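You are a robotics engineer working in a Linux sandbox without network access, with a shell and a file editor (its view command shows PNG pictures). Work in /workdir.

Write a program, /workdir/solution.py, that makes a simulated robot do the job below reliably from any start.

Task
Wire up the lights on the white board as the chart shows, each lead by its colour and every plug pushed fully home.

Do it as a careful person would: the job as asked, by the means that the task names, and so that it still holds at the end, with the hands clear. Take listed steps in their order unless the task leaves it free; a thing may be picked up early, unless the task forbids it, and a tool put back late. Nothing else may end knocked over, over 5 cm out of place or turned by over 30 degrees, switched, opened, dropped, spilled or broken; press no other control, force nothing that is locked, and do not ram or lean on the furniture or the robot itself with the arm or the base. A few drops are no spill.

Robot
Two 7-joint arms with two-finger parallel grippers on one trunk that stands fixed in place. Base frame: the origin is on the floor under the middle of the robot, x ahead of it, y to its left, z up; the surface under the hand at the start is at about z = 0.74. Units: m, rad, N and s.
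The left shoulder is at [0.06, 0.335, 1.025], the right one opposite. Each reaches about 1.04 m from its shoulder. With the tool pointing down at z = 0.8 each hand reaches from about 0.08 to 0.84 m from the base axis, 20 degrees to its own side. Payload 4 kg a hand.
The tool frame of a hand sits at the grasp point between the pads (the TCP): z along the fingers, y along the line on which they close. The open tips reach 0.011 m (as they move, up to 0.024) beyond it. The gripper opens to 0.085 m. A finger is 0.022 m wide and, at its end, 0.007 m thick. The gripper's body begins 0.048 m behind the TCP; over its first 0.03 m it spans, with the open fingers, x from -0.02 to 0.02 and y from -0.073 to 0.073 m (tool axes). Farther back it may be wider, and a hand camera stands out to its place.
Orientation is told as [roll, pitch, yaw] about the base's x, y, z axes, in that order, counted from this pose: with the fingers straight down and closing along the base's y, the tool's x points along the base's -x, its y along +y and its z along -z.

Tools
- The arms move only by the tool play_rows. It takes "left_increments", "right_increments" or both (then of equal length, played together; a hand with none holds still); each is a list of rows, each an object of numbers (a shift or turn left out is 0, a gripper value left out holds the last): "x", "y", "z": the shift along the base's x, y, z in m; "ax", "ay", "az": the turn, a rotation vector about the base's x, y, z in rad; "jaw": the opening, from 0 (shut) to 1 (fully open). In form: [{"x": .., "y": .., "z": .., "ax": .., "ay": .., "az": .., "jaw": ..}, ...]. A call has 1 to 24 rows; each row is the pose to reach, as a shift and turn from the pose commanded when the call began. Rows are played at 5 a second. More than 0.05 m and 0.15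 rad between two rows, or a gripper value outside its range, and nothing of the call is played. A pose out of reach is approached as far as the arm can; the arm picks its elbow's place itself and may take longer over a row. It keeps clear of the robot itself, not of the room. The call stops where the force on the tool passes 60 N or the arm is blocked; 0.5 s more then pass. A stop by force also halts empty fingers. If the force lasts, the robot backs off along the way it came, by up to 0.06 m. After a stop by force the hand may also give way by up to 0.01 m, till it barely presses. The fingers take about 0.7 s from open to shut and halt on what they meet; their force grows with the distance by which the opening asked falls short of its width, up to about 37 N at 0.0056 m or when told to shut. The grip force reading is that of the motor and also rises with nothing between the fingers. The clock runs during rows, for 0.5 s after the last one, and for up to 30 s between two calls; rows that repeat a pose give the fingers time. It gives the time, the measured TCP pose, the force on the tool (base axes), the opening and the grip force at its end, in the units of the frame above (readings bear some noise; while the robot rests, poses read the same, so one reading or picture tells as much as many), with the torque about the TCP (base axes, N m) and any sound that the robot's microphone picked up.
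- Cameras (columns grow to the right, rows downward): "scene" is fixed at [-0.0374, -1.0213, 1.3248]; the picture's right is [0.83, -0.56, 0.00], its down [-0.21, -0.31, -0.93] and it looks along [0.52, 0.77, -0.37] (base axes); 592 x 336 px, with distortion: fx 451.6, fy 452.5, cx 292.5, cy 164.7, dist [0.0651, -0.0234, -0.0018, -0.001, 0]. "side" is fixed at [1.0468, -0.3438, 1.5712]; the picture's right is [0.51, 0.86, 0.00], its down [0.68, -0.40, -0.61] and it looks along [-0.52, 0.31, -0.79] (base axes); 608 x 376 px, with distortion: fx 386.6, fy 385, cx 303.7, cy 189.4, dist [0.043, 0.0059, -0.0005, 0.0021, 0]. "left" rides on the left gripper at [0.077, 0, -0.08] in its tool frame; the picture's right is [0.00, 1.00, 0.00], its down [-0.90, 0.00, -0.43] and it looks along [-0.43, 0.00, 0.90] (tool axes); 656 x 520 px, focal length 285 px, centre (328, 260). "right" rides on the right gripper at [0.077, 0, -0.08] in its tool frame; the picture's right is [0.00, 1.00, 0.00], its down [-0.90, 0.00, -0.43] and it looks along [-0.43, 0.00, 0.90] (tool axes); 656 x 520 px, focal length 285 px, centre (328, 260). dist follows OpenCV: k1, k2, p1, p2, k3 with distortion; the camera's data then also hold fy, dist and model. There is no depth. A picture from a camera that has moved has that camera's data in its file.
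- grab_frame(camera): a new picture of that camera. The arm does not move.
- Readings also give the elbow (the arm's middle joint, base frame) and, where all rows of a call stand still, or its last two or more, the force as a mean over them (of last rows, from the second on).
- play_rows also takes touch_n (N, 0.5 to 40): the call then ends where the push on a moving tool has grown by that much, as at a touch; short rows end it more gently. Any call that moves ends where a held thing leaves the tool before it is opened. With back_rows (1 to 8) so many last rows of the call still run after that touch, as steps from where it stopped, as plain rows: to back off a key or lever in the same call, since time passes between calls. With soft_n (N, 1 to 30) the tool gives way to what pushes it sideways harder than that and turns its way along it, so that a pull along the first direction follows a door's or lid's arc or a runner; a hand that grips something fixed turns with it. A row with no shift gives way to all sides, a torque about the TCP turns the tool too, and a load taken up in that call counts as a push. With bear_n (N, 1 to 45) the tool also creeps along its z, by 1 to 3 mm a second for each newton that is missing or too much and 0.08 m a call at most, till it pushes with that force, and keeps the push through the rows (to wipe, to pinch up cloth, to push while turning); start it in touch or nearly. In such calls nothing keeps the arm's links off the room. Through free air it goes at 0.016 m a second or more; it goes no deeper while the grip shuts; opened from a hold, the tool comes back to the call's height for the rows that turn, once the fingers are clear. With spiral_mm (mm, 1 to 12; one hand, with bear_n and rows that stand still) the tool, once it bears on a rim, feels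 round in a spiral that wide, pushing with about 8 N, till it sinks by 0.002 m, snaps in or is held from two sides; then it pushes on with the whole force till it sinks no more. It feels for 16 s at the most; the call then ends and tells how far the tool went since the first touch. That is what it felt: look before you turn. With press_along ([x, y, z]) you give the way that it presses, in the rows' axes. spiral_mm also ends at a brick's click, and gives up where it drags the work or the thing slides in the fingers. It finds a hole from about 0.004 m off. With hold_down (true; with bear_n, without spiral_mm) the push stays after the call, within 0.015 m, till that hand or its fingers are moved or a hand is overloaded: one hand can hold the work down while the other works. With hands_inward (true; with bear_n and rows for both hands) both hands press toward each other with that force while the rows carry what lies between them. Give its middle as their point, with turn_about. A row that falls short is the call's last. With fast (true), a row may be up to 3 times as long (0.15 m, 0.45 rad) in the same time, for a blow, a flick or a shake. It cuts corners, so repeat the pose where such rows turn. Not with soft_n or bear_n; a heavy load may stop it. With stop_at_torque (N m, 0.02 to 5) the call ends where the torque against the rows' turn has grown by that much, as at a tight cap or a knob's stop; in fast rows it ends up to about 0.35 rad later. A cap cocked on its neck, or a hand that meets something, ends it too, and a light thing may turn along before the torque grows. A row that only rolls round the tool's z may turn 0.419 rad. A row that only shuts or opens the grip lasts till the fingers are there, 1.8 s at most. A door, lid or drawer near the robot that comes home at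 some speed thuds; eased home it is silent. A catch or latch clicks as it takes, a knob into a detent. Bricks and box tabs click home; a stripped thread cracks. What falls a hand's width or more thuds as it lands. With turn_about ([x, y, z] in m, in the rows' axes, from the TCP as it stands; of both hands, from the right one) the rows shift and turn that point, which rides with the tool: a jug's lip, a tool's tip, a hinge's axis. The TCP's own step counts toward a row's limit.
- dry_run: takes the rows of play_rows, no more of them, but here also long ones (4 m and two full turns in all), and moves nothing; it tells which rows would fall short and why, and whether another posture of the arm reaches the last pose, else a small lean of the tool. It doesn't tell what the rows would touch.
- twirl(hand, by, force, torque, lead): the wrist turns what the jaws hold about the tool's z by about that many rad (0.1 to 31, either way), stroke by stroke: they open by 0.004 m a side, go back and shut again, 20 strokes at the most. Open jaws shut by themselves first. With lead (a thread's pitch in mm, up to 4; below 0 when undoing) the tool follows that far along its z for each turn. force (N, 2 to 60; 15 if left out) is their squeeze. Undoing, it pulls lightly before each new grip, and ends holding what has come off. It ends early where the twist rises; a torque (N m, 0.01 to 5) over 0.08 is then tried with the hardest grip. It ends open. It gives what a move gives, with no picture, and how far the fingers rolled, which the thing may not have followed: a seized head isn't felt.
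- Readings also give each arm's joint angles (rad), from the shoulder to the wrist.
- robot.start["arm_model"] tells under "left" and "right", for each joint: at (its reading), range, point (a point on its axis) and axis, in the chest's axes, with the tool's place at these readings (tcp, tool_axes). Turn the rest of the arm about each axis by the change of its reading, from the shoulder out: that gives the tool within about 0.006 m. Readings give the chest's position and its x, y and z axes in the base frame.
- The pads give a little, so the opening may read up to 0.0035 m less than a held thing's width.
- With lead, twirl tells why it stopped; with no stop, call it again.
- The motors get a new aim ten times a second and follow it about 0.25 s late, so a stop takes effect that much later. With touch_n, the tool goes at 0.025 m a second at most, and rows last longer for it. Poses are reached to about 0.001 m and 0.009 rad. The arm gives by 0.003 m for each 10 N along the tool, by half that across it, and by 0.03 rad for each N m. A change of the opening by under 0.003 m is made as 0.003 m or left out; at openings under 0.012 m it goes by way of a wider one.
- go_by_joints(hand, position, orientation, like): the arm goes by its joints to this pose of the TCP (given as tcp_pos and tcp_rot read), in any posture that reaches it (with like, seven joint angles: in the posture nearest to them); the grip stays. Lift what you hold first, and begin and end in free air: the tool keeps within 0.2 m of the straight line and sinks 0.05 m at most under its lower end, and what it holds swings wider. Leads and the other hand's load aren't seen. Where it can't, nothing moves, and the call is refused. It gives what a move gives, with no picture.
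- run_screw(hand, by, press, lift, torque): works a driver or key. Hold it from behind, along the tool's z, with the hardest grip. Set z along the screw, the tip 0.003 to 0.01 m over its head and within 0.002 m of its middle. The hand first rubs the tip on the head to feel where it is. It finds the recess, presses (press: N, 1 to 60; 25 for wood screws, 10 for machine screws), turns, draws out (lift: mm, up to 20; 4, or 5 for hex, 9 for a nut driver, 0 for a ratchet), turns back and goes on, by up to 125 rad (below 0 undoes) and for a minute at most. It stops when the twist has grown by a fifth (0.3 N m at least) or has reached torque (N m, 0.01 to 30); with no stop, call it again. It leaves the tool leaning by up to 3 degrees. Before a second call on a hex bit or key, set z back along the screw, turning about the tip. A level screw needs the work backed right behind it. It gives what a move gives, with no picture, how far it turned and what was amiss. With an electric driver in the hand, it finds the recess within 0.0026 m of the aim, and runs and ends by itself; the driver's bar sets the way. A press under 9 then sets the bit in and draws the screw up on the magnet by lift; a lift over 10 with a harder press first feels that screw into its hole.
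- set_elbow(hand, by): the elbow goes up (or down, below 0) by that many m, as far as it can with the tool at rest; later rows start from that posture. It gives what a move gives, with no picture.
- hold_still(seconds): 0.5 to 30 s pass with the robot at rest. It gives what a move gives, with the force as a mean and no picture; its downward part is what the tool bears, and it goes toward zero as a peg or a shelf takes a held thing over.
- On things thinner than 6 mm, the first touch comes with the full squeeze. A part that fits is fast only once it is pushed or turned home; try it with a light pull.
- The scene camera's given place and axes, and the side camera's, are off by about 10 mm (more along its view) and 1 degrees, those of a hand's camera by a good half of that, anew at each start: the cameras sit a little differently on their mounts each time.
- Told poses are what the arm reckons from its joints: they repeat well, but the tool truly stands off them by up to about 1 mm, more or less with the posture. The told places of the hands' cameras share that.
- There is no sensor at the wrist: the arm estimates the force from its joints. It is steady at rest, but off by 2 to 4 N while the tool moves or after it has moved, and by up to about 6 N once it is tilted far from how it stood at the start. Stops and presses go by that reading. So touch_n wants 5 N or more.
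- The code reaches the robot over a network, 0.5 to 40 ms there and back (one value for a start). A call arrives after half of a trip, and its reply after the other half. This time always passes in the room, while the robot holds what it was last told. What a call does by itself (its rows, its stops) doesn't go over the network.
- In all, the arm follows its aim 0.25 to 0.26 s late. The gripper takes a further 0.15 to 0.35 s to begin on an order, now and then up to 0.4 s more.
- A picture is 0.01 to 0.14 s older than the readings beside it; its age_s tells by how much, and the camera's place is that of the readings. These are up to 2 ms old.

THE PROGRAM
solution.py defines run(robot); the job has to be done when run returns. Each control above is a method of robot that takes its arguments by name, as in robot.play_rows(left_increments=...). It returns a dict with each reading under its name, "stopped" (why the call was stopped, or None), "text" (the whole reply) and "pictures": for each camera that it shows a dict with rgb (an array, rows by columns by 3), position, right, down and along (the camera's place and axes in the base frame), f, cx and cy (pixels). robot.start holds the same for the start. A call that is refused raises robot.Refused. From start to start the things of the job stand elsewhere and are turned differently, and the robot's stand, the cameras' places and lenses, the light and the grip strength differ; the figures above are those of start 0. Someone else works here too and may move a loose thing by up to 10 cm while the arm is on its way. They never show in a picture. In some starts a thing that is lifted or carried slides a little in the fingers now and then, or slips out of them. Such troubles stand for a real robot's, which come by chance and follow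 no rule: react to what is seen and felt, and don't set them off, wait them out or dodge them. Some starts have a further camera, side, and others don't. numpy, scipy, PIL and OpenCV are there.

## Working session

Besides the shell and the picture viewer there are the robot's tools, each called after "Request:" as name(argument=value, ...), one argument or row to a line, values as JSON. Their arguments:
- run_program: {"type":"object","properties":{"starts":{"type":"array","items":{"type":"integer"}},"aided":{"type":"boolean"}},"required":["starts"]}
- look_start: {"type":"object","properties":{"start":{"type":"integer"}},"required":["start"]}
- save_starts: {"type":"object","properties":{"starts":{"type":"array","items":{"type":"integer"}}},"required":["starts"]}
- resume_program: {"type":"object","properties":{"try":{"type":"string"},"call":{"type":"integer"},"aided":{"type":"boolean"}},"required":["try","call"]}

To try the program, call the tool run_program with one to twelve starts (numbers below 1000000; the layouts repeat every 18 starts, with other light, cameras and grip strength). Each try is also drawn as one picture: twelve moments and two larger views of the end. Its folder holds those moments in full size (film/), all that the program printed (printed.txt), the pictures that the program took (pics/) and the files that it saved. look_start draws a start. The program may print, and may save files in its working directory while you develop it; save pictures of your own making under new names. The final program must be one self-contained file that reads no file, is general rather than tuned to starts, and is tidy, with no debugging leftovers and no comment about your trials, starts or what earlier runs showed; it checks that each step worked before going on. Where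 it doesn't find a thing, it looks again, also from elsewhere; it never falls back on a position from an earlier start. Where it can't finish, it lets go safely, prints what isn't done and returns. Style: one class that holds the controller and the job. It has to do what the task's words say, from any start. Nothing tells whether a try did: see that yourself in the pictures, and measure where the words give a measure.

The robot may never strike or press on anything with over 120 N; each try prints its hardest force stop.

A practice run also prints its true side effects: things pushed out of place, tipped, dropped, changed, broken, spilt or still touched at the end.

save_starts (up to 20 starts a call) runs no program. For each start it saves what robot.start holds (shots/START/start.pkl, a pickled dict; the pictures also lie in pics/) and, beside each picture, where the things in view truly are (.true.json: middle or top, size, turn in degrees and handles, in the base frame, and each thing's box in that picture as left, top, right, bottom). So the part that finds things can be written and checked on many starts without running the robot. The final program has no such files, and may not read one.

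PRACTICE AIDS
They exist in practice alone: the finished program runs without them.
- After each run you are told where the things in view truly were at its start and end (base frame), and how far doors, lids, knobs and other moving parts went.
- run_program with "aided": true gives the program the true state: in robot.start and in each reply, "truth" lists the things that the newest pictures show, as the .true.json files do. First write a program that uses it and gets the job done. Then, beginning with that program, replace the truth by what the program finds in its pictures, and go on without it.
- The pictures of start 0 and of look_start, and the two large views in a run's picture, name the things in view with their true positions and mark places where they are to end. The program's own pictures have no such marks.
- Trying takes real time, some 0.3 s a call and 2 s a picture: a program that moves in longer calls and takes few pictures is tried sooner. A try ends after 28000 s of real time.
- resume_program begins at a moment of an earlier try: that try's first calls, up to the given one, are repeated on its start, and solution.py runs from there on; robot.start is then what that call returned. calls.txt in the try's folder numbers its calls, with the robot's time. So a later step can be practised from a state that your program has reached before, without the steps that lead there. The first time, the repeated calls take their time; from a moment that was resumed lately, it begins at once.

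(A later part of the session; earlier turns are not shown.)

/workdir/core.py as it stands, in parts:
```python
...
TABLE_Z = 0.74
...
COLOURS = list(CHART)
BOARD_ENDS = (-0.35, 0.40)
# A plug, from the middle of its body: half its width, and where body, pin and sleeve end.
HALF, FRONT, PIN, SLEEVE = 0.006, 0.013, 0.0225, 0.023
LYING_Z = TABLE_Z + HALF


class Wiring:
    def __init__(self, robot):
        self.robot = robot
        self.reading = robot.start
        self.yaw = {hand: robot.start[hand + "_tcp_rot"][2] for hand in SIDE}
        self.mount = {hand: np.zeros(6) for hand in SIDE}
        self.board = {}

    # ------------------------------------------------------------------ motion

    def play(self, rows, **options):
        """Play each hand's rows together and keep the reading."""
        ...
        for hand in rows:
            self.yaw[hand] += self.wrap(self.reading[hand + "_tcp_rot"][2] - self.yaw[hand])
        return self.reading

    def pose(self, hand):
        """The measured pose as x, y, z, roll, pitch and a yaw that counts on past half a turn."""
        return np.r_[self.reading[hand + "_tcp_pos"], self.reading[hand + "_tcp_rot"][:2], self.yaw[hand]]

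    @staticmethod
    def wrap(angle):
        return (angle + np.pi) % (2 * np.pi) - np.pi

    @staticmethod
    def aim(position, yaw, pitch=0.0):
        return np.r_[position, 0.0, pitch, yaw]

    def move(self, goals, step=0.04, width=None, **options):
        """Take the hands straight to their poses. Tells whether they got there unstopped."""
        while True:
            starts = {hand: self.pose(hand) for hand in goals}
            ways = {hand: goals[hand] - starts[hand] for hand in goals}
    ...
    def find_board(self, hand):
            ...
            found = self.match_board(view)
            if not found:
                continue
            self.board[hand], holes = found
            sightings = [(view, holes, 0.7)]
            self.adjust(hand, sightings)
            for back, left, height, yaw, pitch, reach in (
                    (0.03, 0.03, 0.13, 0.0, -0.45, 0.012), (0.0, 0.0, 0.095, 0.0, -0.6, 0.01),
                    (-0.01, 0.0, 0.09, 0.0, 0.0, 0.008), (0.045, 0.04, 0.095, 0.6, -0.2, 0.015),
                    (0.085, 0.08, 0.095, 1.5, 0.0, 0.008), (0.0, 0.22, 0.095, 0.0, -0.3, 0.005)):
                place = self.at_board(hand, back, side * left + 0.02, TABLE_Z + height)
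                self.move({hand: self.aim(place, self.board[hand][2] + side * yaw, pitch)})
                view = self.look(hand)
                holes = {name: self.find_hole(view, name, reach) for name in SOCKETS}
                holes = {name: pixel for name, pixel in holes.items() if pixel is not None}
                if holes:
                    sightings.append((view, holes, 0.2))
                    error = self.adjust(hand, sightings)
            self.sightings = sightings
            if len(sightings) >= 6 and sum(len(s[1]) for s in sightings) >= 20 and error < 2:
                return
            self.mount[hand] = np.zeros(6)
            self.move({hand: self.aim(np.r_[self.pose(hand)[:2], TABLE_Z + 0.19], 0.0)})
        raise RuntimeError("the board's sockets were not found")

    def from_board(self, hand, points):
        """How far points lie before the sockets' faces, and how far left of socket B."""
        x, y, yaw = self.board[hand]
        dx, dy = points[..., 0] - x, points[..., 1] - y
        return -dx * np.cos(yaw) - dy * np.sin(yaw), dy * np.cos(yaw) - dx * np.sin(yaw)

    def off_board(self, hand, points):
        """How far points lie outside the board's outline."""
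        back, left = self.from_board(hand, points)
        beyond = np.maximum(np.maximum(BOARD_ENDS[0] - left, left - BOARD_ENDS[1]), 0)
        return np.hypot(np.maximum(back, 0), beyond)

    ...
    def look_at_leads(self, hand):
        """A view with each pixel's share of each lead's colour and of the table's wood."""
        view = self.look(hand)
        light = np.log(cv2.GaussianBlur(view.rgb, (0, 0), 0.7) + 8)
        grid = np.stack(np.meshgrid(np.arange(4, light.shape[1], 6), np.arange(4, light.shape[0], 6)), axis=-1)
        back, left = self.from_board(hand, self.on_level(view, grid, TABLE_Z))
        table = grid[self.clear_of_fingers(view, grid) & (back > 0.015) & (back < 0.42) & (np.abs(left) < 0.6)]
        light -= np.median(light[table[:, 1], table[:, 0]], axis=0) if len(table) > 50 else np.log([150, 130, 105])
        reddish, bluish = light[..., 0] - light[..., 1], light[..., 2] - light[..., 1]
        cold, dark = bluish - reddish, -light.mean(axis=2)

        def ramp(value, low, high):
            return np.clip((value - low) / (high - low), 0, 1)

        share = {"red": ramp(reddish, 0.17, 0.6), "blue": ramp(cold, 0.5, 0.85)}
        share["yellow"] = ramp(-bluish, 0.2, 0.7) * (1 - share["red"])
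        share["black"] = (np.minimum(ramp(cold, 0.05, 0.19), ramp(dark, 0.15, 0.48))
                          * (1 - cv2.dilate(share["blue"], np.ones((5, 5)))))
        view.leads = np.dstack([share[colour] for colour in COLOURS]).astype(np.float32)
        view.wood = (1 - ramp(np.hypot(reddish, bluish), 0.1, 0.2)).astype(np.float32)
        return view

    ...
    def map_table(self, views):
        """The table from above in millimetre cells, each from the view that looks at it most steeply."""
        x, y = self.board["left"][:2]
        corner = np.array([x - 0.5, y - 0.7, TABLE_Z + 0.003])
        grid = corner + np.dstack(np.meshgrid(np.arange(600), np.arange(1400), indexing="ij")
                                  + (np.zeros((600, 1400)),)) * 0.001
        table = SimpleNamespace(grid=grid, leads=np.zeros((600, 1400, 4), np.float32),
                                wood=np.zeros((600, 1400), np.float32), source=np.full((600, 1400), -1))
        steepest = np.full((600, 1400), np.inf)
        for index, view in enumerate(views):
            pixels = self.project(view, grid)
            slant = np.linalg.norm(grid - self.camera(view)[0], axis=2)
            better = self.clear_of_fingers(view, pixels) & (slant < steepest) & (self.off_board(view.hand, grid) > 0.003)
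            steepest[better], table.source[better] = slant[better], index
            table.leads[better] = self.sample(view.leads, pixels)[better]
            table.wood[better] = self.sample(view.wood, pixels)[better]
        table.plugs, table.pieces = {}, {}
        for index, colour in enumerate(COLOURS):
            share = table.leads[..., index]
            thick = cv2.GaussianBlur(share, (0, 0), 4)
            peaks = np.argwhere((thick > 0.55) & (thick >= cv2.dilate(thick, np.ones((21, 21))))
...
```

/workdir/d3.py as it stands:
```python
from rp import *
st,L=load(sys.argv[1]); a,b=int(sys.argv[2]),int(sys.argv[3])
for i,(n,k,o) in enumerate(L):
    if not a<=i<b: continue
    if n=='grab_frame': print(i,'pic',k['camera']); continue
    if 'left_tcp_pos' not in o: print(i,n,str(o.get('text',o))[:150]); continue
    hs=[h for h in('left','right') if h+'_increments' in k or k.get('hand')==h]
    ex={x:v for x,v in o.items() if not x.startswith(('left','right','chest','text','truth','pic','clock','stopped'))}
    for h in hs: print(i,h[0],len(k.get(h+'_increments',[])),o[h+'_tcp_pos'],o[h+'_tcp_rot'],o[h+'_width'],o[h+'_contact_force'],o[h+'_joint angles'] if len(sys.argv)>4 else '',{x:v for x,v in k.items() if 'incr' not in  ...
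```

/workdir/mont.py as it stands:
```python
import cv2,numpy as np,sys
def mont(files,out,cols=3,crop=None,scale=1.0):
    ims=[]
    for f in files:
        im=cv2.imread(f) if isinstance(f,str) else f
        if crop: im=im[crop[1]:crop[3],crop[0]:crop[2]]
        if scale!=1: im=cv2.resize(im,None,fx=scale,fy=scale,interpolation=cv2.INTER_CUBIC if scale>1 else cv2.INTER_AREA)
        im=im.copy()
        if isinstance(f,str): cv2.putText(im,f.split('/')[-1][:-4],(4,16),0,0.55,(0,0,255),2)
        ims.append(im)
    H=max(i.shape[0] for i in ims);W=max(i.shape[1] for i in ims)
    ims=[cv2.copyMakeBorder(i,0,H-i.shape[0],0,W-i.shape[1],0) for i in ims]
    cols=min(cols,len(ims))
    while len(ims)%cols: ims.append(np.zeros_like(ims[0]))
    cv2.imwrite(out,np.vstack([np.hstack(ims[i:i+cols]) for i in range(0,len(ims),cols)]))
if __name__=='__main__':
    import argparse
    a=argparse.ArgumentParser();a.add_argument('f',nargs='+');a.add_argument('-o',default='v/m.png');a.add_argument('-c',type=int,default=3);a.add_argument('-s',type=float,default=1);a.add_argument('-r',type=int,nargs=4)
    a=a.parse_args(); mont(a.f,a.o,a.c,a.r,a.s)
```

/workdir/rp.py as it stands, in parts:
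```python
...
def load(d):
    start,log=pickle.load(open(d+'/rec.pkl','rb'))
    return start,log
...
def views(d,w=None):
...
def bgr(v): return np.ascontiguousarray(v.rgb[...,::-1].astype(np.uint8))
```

View /workdir/v/m.png

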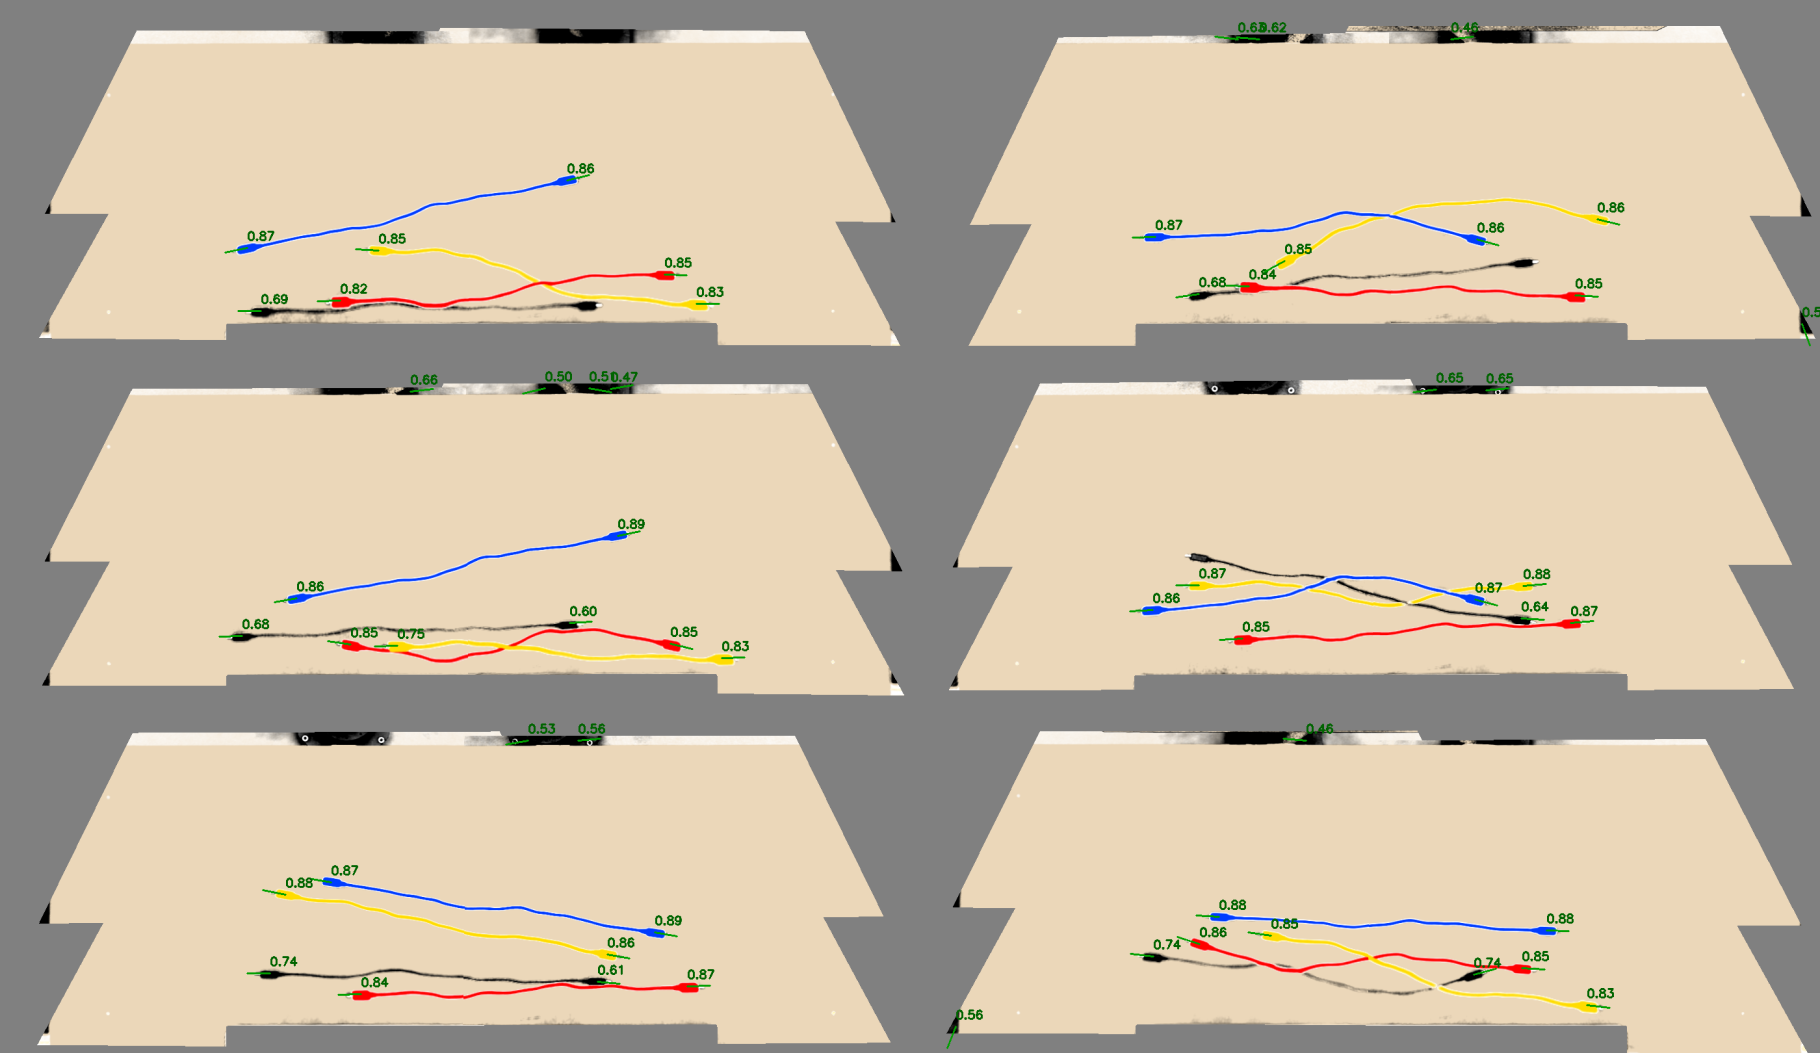

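View /workdir/start0/pics/000_side.png

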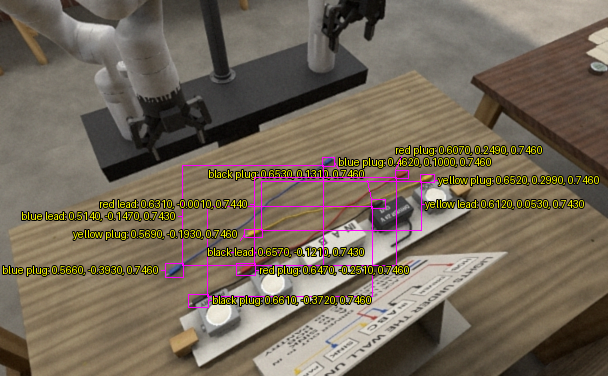

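```bash
cd /workdir && cat showlog.py; ls runs/003_start0 | head; python - <<'E'
import pickle,numpy as np
np.set_printoptions(precision=4,suppress=True,linewidth=200)
L=pickle.load(open('runs/003_start0/log.pkl','rb'))
print(len(L),type(L[0]),L[0] if not isinstance(L[0],dict) else list(L[0]))
E
for s in 0 5; do python d3.py runs/007_start$s 0 6 j; done
```

```text
import pickle,sys,cv2
from mont import mont
L=pickle.load(open(sys.argv[1]+'/log.pkl','rb'))
idx=eval(sys.argv[2]); crop=eval(sys.argv[3]) if len(sys.argv)>3 else None; sc=float(sys.argv[4]) if len(sys.argv)>4 else 1
ims=[]
for i in idx:
    im=L[i][1]['pictures'][L[i][0]]['rgb'][...,::-1].copy(); ims.append(im)
mont(ims,'v/m.png',int(sys.argv[5]) if len(sys.argv)>5 else 3,crop,sc)
calls.txt
film
film.png
log.pkl
pics
printed.txt
solution.py
40 <class 'tuple'> ('left', {'stopped': None, 'text': 'taken', 'taken': '', 'truth': [{'name': 'black lead', 'centre': [0.657, -0.121, 0.743], 'corners': [[0.653, 0.11, 0.746], [0.661, -0.352, 0.746], [0.661, -0.352, 0.746], [0.653, 0.11, 0.746]], 'top_z': 0.746}, {'name': 'black plug', 'centre': [0.653, 0.131, 0.746], 'size': [0.012, 0.012, 0.046], 'yaw': 40.0, 'tilt': 90, 'foot_top_z': [0.74, 0.752]}, {'name': 'black plug', 'centre': [0.661, -0.372, 0.746], 'size': [0.012, 0.012, 0.046], 'yaw': -162.0, 'tilt': 90, 'foot_top_z': [0.74, 0.752]}, {'name': 'blue lead', 'centre': [0.514, -0.147, 0.743], 'corners': [[0.467, 0.079, 0.746], [0.561, -0.373, 0.746], [0.561, -0.373, 0.746], [0.467, 0.079, 0.746]], 'top_z': 0.746}, {'name': 'blue plug', 'centre': [0.462, 0.1, 0.746], 'size': [0.012, 0.012, 0.046], 'yaw': -119.0, 'tilt': 90, 'foot_top_z': [0.74, 0.752]}, {'name': 'blue plug', 'centre': [0.566, -0.393, 0.746], 'size': [0.012, 0.012, 0.046], 'yaw': -125.0, 'tilt': 90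, 'foot_top_z': [0.74, 0.752]}, {'name': 'red lead', 'centre': [0.631, -0.001, 0.744], 'corners': [[0.607, 0.228, 0.746], [0.646, -0.23, 0.746], [0.646, -0.23, 0.746], [0.607, 0.228, 0.746]], 'top_z': 0.746}, {'name': 'red plug', 'centre': [0.607, 0.249, 0.746], 'size': [0.012, 0.012, 0.046], 'yaw': 170.0, 'tilt': 90, 'foot_top_z': [0.74, 0.752]}, {'name': 'red plug', 'centre': [0.647, -0.251, 0.746], 'size': [0.012, 0.012, 0.046], 'yaw': -14.0, 'tilt': 90, 'foot_top_z': [0.74, 0.752]}, {'name': 'yellow lead', 'centre': [0.612, 0.053, 0.743], 'corners': [[0.57, -0.172, 0.746], [0.57, -0.172, 0.746], [0.651, 0.278, 0.746], [0.651, 0.278, 0.746]], 'top_z': 0.746}, {'name': 'yellow plug', 'centre': [0.652, 0.299, 0.746], 'size': [0.012, 0.012, 0.046], 'yaw': -131.0, 'tilt': 90, 'foot_top_z': [0.74, 0.752]}, {'name': 'yellow plug', 'centre': [0.569, -0.193, 0.746], 'size': [0.012, 0.012, 0.046], 'yaw': -94.0, 'tilt': 90, 'foot_top_z': [0.74, 0.752]}], 'pictures': {'left': {'position': array([0.4626, 0.0223, 0.9491]), 'right': array([-1.    ,  0.0002,  0.0018]), 'down': array([0.0009, 0.902 , 0.4316]), 'along': array([-0.0014,  0.4316, -0.902 ]), 'f': 285.3, 'cx': 328.0, 'cy': 260.0, 'age_s': 0.037, 'rgb': array([[[125, 105,  80],
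        [126, 105,  81],
        [125, 105,  80],
        ...,
        [165, 144, 114],
        [165, 144, 113],
        [165, 144, 114]],

       [[127, 108,  83],
        [127, 107,  82],
        [125, 105,  80],
        ...,
        [166, 145, 115],
        [166, 145, 114],
        [166, 145, 114]],

       [[127, 108,  82],
        [125, 106,  80],
        [122, 103,  78],
        ...,
        [167, 146, 115],
        [167, 146, 114],
        [166, 146, 114]],

       ...,

       [[157, 136, 107],
        [159, 138, 109],
        [161, 141, 113],
        ...,
        [136, 132, 127],
        [136, 133, 128],
        [136, 132, 128]],

       [[159, 138, 109],
        [162, 141, 113],
        [156, 138, 112],
        ...,
        [136, 134, 128],
        [136, 134, 129],
        [137, 134, 129]],

       [[156, 136, 106],
        [154, 135, 107],
        [116,  99,  77],
        ...,
        [138, 135, 130],
        [139, 136, 132],
        [140, 138, 133]]], shape=(520, 656, 3), dtype=uint8)}}}, {'stopped': None, 'text': "clock: 3.4\nleft_tcp_pos: [0.4623, 0.099, 0.8699]\nleft_tcp_rot: [0.002, -0.002, 1.571]\nleft_contact_force: [-0.3, -1.1, -0.4]\nleft_ft_torque: [0.21, 0.04, 0.01]\nleft_width: 0.0252\nleft_gripper_force: 0.0\nleft_joint angles: [0.419, 0.567, -0.15, 1.705, 0.105, 0.878, 0.958]\nleft_elbow: [0.2681, 0.2431, 1.3802]\nright_tcp_pos: [0.4671, -0.2786, 1.014]\nright_tcp_rot: [0.0, -0.002, 0.0]\nright_contact_force: [0.1, 0.5, 0.1]\nright_ft_torque: [-0.07, 0.02, -0.05]\nright_width: 0.0851\nright_gripper_force: 0.0\nright_joint angles: [-0.681, 0.599, -1.318, 1.614, 0.588, 1.391, 2.436]\nright_elbow: [0.2339, -0.4841, 1.3759]\nleft joints allow a turn about the tool's z of: [2.967, -5.061]\nchest position: [0.0001, -0.0001, 1.0248]\nchest axes: [[1.0,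 0.0, 0.0], [0.0, 1.0, 0.0], [0.0, 0.0, 1.0]]", 'clock': 3.4, 'left_tcp_pos': [0.4623, 0.099, 0.8699], 'left_tcp_rot': [0.002, -0.002, 1.571], 'left_contact_force': [-0.3, -1.1, -0.4], 'left_ft_torque': [0.21, 0.04, 0.01], 'left_width': 0.0252, 'left_gripper_force': 0.0, 'left_joint angles': [0.419, 0.567, -0.15, 1.705, 0.105, 0.878, 0.958], 'left_elbow': [0.2681, 0.2431, 1.3802], 'right_tcp_pos': [0.4671, -0.2786, 1.014], 'right_tcp_rot': [0.0, -0.002, 0.0], 'right_contact_force': [0.1, 0.5, 0.1], 'right_ft_torque': [-0.07, 0.02, -0.05], 'right_width': 0.0851, 'right_gripper_force': 0.0, 'right_joint angles': [-0.681, 0.599, -1.318, 1.614, 0.588, 1.391, 2.436], 'right_elbow': [0.2339, -0.4841, 1.3759], "left joints allow a turn about the tool's z of": [2.967, -5.061], 'chest position': [0.0001, -0.0001, 1.0248], 'chest axes': [[1.0, 0.0, 0.0], [0.0, 1.0, 0.0], [0.0, 0.0, 1.0]], 'truth': [{'name': 'black lead', 'centre': [0.657, -0.121, 0.743], 'corners': [[0.653, 0.11, 0.746], [0.661, -0.352, 0.746], [0.661, -0.352, 0.746], [0.653, 0.11, 0.746]], 'top_z': 0.746}, {'name': 'black plug', 'centre': [0.653, 0.131, 0.746], 'size': [0.012, 0.012, 0.046], 'yaw': 40.0, 'tilt': 90, 'foot_top_z': [0.74, 0.752]}, {'name': 'black plug', 'centre': [0.661, -0.372, 0.746], 'size': [0.012, 0.012, 0.046], 'yaw': -162.0, 'tilt': 90, 'foot_top_z': [0.74, 0.752]}, {'name': 'blue lead', 'centre': [0.514, -0.147, 0.743], 'corners': [[0.467, 0.079, 0.746], [0.561, -0.373, 0.746], [0.561, -0.373, 0.746], [0.467, 0.079, 0.746]], 'top_z': 0.746}, {'name': 'blue plug', 'centre': [0.462, 0.1, 0.746], 'size': [0.012, 0.012, 0.046], 'yaw': -119.0, 'tilt': 90, 'foot_top_z': [0.74, 0.752]}, {'name': 'blue plug', 'centre': [0.566, -0.393, 0.746], 'size': [0.012, 0.012, 0.046], 'yaw': -125.0, 'tilt': 90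, 'foot_top_z': [0.74, 0.752]}, {'name': 'red lead', 'centre': [0.631, -0.001, 0.744], 'corners': [[0.607, 0.228, 0.746], [0.646, -0.23, 0.746], [0.646, -0.23, 0.746], [0.607, 0.228, 0.746]], 'top_z': 0.746}, {'name': 'red plug', 'centre': [0.607, 0.249, 0.746], 'size': [0.012, 0.012, 0.046], 'yaw': 170.0, 'tilt': 90, 'foot_top_z': [0.74, 0.752]}, {'name': 'red plug', 'centre': [0.647, -0.251, 0.746], 'size': [0.012, 0.012, 0.046], 'yaw': -14.0, 'tilt': 90, 'foot_top_z': [0.74, 0.752]}, {'name': 'yellow lead', 'centre': [0.612, 0.053, 0.743], 'corners': [[0.57, -0.172, 0.746], [0.57, -0.172, 0.746], [0.651, 0.278, 0.746], [0.651, 0.278, 0.746]], 'top_z': 0.746}, {'name': 'yellow plug', 'centre': [0.652, 0.299, 0.746], 'size': [0.012, 0.012, 0.046], 'yaw': -131.0, 'tilt': 90, 'foot_top_z': [0.74, 0.752]}, {'name': 'yellow plug', 'centre': [0.569, -0.193, 0.746], 'size': [0.012, 0.012, 0.046], 'yaw': -94.0, 'tilt': 90, 'foot_top_z': [0.74, 0.752]}], 'pictures': {}})
0 l 6 [0.4499, 0.3496, 0.9996] [-0.004, 0.002, 0.0] 0.0851 [-0.2, -0.8, 0.2] [-0.405, 0.279, -0.449, 1.719, 0.126, 1.175, 3.065]    1.8
0 r 6 [0.4495, -0.3506, 0.9994] [0.002, -0.002, 0.0] 0.0851 [-0.1, 1.7, 0.5] [-0.918, 0.6, -1.374, 1.709, 0.604, 1.344, 2.573]    1.8
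1 l 7 [0.5204, 0.1206, 0.9304] [0.006, -0.45, 0.003] 0.0851 [-0.7, -1.0, 0.1] [0.379, 0.389, -0.257, 1.915, 0.681, 0.576, 2.007]    3.7
2 pic left
3 l 6 [0.6579, -0.0283, 0.8701] [0.004, -0.454, 0.004] 0.0851 [0.5, -0.9, 0.2] [0.527, 0.862, -0.262, 1.244, 0.691, 0.799, 2.042]    6.2
4 pic left
5 l 2 [0.6855, -0.0595, 0.8349] [-0.004, -0.595, 0.0] 0.0851 [0.2, -0.4, -0.4] [0.651, 0.946, -0.112, 1.244, 0.831, 0.637, 1.84]    7.4
0 l 7 [0.4499, 0.3501, 0.9998] [0.0, 0.0, 0.0] 0.0853 [1.4, 1.3, -0.2] [0.703, 0.339, 1.016, 1.756, -0.304, 1.216, -2.749]    2.0
0 r 7 [0.4497, -0.3498, 0.9998] [0.003, 0.001, 0.002] 0.0853 [-1.2, -0.6, 1.1] [-0.41, 0.278, -0.454, 1.719, 0.127, 1.175, 3.065]    2.0
1 l 7 [0.5198, 0.1196, 0.9309] [0.003, -0.445, 0.0] 0.0853 [0.9, 0.5, 0.1] [1.424, 0.682, 1.328, 1.946, -0.874, 0.7, -2.85]    3.9
2 pic left
3 l 5 [0.6999, 0.1311, 0.869] [0.0, -0.452, 0.003] 0.0853 [-0.1, 0.4, -0.4] [0.915, 0.965, 1.058, 1.468, -1.025, 0.789, -2.798]    5.5
4 pic left
5 l 2 [0.73, 0.0998, 0.8357] [-0.004, -0.604, 0.017] 0.0853 [-0.7, 0.0, -0.1] [0.956, 1.052, 1.009, 1.496, -1.197, 0.557, -2.742]    6.7
```

```bash
cd /workdir && cut -c1-170 runs/003_start0/printed.txt | sed -n 1,24p
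```

```text
go [0.462 0.1   0.87 ] left [0.4623 0.099  0.8699] [0.002, -0.002, 1.571] w 0.0252 g 0.0 F [-0.3, -1.1, -0.4] None 3.4 {}
{'name': 'blue plug', 'centre': [0.462, 0.1, 0.746], 'size': [0.012, 0.012, 0.046], 'yaw': -119.0, 'tilt': 90, 'foot_top_z': [0.74, 0.752]}
go [0.4625 0.0981 0.79  ] left [0.462  0.0992 0.7894] [0.0, 0.003, 1.803] w 0.0252 g 0.0 F [-0.4, -0.1, -0.5] None 4.5 {}
go [0.4625 0.0981 0.766 ] left [0.4627 0.098  0.7663] [-0.001, 0.003, 1.803] w 0.0252 g 0.1 F [-0.3, -0.8, -0.4] None 5.9 {}
jaw left [0.4627 0.0981 0.7664] [-0.001, 0.003, 1.803] w 0.0119 g 36.8 F [-0.3, -0.9, -0.4] None 7.4 {}
go [0.4625 0.0981 0.85  ] left [0.4623 0.0981 0.8504] [0.0, -0.007, 1.807] w 0.0119 g 36.8 F [0.0, -1.1, -1.5] None 8.8 {}
go [ 0.62   -0.0347  0.85  ] left [ 0.6203 -0.035   0.8494] [-0.001, 0.001, 0.005] w 0.0119 g 37.1 F [-0.7, -0.3, -0.7] None 12.3 {}
go [ 0.6514 -0.0347  0.7911] left [ 0.6518 -0.0345  0.7906] [-0.002, 0.002, -0.003] w 0.0119 g 36.6 F [0.2, -0.5, -0.3] None 13.4 {}
go [ 0.6514 -0.0347  0.7911] left [ 0.6515 -0.0349  0.7917] [-0.002, 0.002, -0.003] w 0.0119 g 36.6 F [0.2, -0.8, -0.2] None 14.4 {}
push left [ 0.6537 -0.0348  0.7919] [-0.002, 0.002, -0.003] w 0.0119 g 36.7 F [0.5, -1.0, -0.2] None 15.5 {}
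push left [ 0.657  -0.035   0.7921] [-0.002, 0.002, -0.003] w 0.0119 g 36.4 F [0.1, -0.1, -0.3] None 16.6 {}
push left [ 0.6602 -0.0352  0.7922] [-0.002, 0.002, -0.003] w 0.0119 g 36.7 F [-0.9, -0.1, 0.0] None 17.8 {}
push left [ 0.6617 -0.0358  0.7914] [-0.003, 0.005, -0.005] w 0.0119 g 36.3 F [-3.4, -0.9, 0.0] None 18.9 {}
push left [ 0.6633 -0.0357  0.7917] [-0.002, 0.009, -0.005] w 0.0119 g 37.1 F [-6.9, 0.3, 1.5] None 20.0 {}
push left [ 0.6647 -0.0358  0.7917] [-0.002, 0.011, -0.005] w 0.0119 g 36.7 F [-9.0, 0.8, 2.2] None 21.1 {}
push left [ 0.6658 -0.0359  0.7917] [0.0, 0.016, -0.007] w 0.0119 g 36.9 F [-13.1, 1.8, 3.3] None 22.2 {}
push left [ 0.6703 -0.0356  0.7916] [0.002, 0.012, -0.007] w 0.0119 g 36.6 F [-12.0, 1.6, 3.4] None 23.4 {'heard': 'snap'}
push left [ 0.6704 -0.0357  0.7917] [0.005, 0.016, -0.007] w 0.0119 g 37.1 F [-16.6, 3.4, 4.6] None 24.5 {}
clock: 24.5
left_tcp_pos: [0.6704, -0.0357, 0.7917]
left_tcp_rot: [0.005, 0.016, -0.007]
left_contact_force: [-16.6, 3.4, 4.6]
left_ft_torque: [0.04, 0.13, 0.08]
left_width: 0.0119
```

```bash
cd /workdir && python - <<'E'
from rp import *
ims=[]
for s in (0,1,5,11):
    w,V=views(f'runs/007_start{s}')
    ims.append(bgr(V[-4][1])[:330])
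mont(ims,'v/m.png',2,None,1.3)
E
```

```text
(no output)
```

View /workdir/v/m.png

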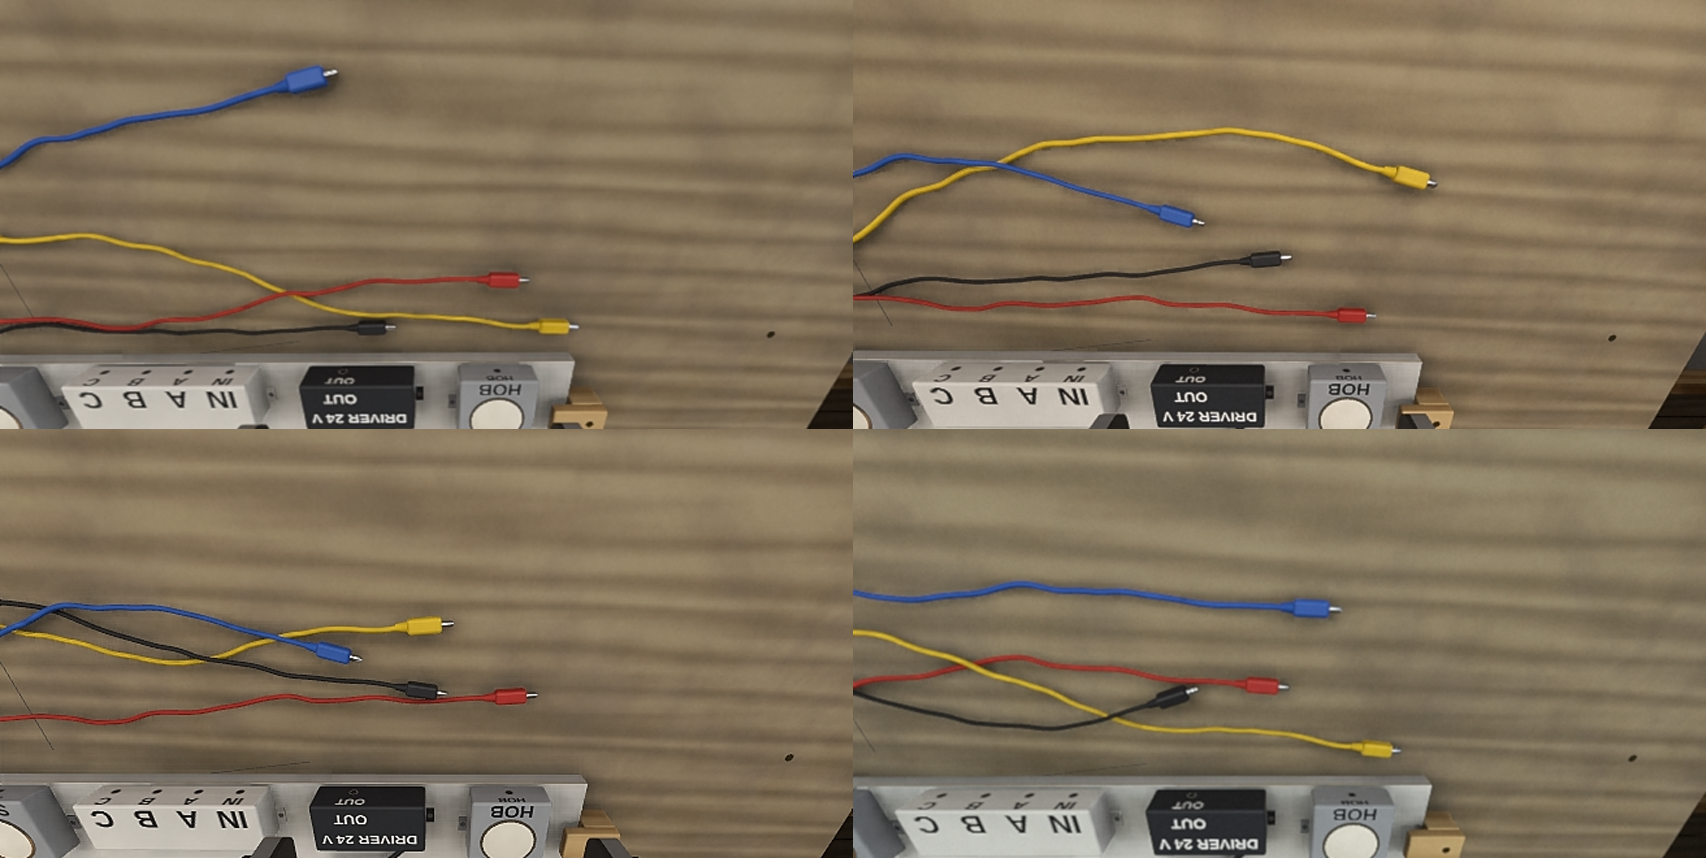

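```bash
cd /workdir && cp core.py core_v1.py && python - <<'E'
s=open('core.py').read()
s=s.replace('''BOARD_ENDS = (-0.35, 0.40)
''','''BOARD_ENDS = (-0.35, 0.40)
TABLE_ENDS, TABLE_DEPTH = (-0.59, 0.63), 0.42
''')
s=s.replace('''LYING_Z = TABLE_Z + HALF
''','''LYING_Z = TABLE_Z + HALF
CARRY_Z = TABLE_Z + 0.075
# The hand: how far the tips lie beyond the TCP, the wrist behind a held plug, and the wrist's reach.
TIPS, WRIST, REACH = 0.024, 0.33, 0.705
OPENING = 0.021
POSTURE = [-0.3, 0.5, -0.9, 1.65, 0.45, 1.2, 2.0]
''')
s=s.replace('''        self.board = {}
''','''        self.board = {}
        self.grip = {}
        self.seated = set()
        self.parked = []
''',1)
s=s.replace('''    @staticmethod
    def aim(position, yaw, pitch=0.0):
        return np.r_[position, 0.0, pitch, yaw]
''','''    @staticmethod
    def aim(position, yaw, pitch=0.0, roll=0.0):
        """The pose of a hand that is pitched, then rolled about the level line along its yaw."""
        return np.r_[position, Rotation.from_euler("yx", [pitch, roll]).as_euler("xyz") + [0, 0, yaw]]
''')
s=s.replace("(-0.01, 0.0, 0.09, 0.0, 0.0, 0.008)","(0.0, 0.12, 0.09, 0.0, -0.15, 0.008)")
s=s.replace("            self.sightings = sightings\n","")
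s=s.replace('''        share["black"] = (np.minimum(ramp(cold, 0.05, 0.19), ramp(dark, 0.15, 0.48))
                          * (1 - cv2.dilate(share["blue"], np.ones((5, 5)))))
''','''        grey = np.minimum(ramp(cold, 0.05, 0.19), ramp(dark, 0.2, 0.55))
        share["black"] = (np.maximum(grey, ramp(dark, 0.45, 0.8))
                          * (1 - cv2.dilate(np.maximum(share["blue"], share["red"]), np.ones((5, 5)))))
''')
s=s.replace('''        steepest = np.full((600, 1400), np.inf)
''','''        back, left = self.from_board("left", grid)
        free = ((self.off_board("left", grid) > 0.005) & (back < TABLE_DEPTH)
                & (left > TABLE_ENDS[0]) & (left < TABLE_ENDS[1]))
        steepest = np.full((600, 1400), np.inf)
''')
s=s.replace("(slant < steepest) & (self.off_board(view.hand, grid) > 0.003)","(slant < steepest) & free")
open('core.py','w').write(s)
E
sed -i 's/(0.0, 0.12, 0.09, 0.0, -0.15, 0.008)/(0.0, 0.12, 0.09, 0.0, -0.15, 0.008)/' core.py; python d5.py
```

```text
0 1.1 {'black': 2, 'blue': 1, 'red': 1, 'yellow': 2} bla 0.77 (0.6,-0.1|0) bla 0.67 (-1.2,-0.3|2) blu 0.87 (-0.0,-0.5|-3) blu 0.85 (0.2,-1.3|-0) red 0.85 (-0.2,-0.9|-2) red 0.82 (-0.0,0.1|-1) yel 0.85 (0.4,1.1|1) yel 0.83 (-0.6,-1.1|3)
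1 0.9 {'black': 2, 'blue': 1, 'red': 1, 'yellow': 2} bla 0.83 (-0.1,0.6|1) bla 0.81 (-0.7,-0.4|1) blu 0.87 (0.1,0.2|2) blu 0.86 (-0.9,-0.8|2) red 0.85 (-0.9,-0.4|1) red 0.85 (0.7,0.8|1) yel 0.85 (-0.5,-1.0|0) yel 0.85 (-0.3,0.6|-1)
3 0.9 {'black': 1, 'blue': 1, 'red': 3, 'yellow': 1} bla 0.79 (0.9,0.4|-1) bla 0.66 (-1.5,-0.8|5) blu 0.88 (-0.1,-0.8|0) blu 0.86 (1.7,0.2|-0) red 0.85 (-0.5,-0.8|-2) red 0.85 (1.3,0.4|-0) yel 0.83 (-0.9,-1.4|2) yel 0.75 (2.1,1.8|2)
5 0.8 {'black': 2, 'blue': 1, 'red': 1, 'yellow': 4} bla 0.69 (0.5,-0.1|0) bla 0.69 (-2.9,2.5|7) blu 0.87 (-0.9,2.3|-1) blu 0.86 (0.1,0.5|-1) red 0.87 (-1.9,1.9|1) red 0.85 (0.1,-0.1|-1) yel 0.88 (-1.5,2.1|1) yel 0.87 (0.5,0.1|0)
8 0.8 {'black': 1, 'blue': 1, 'red': 1, 'yellow': 1} bla 0.83 (0.0,1.2|3) bla 0.58 (-3.2,0.4|11) blu 0.89 (-0.8,-0.2|2) blu 0.87 (0.0,-0.0|2) red 0.87 (-0.8,0.8|2) red 0.85 (-1.0,0.4|-1) yel 0.88 (-1.0,-0.2|-2) yel 0.86 (0.6,0.2|-3)
11 0.8 {'black': 2, 'blue': 1, 'red': 2, 'yellow': 2} bla 0.80 (0.5,-1.2|0) bla 0.78 (-0.5,-0.8|-0) blu 0.89 (0.3,-0.2|1) blu 0.88 (-0.9,-0.8|1) red 0.86 (-0.1,-0.8|3) red 0.85 (-0.7,-0.6|1) yel 0.85 (-0.3,0.2|-0) yel 0.83 (-0.1,-0.8|-0)
```

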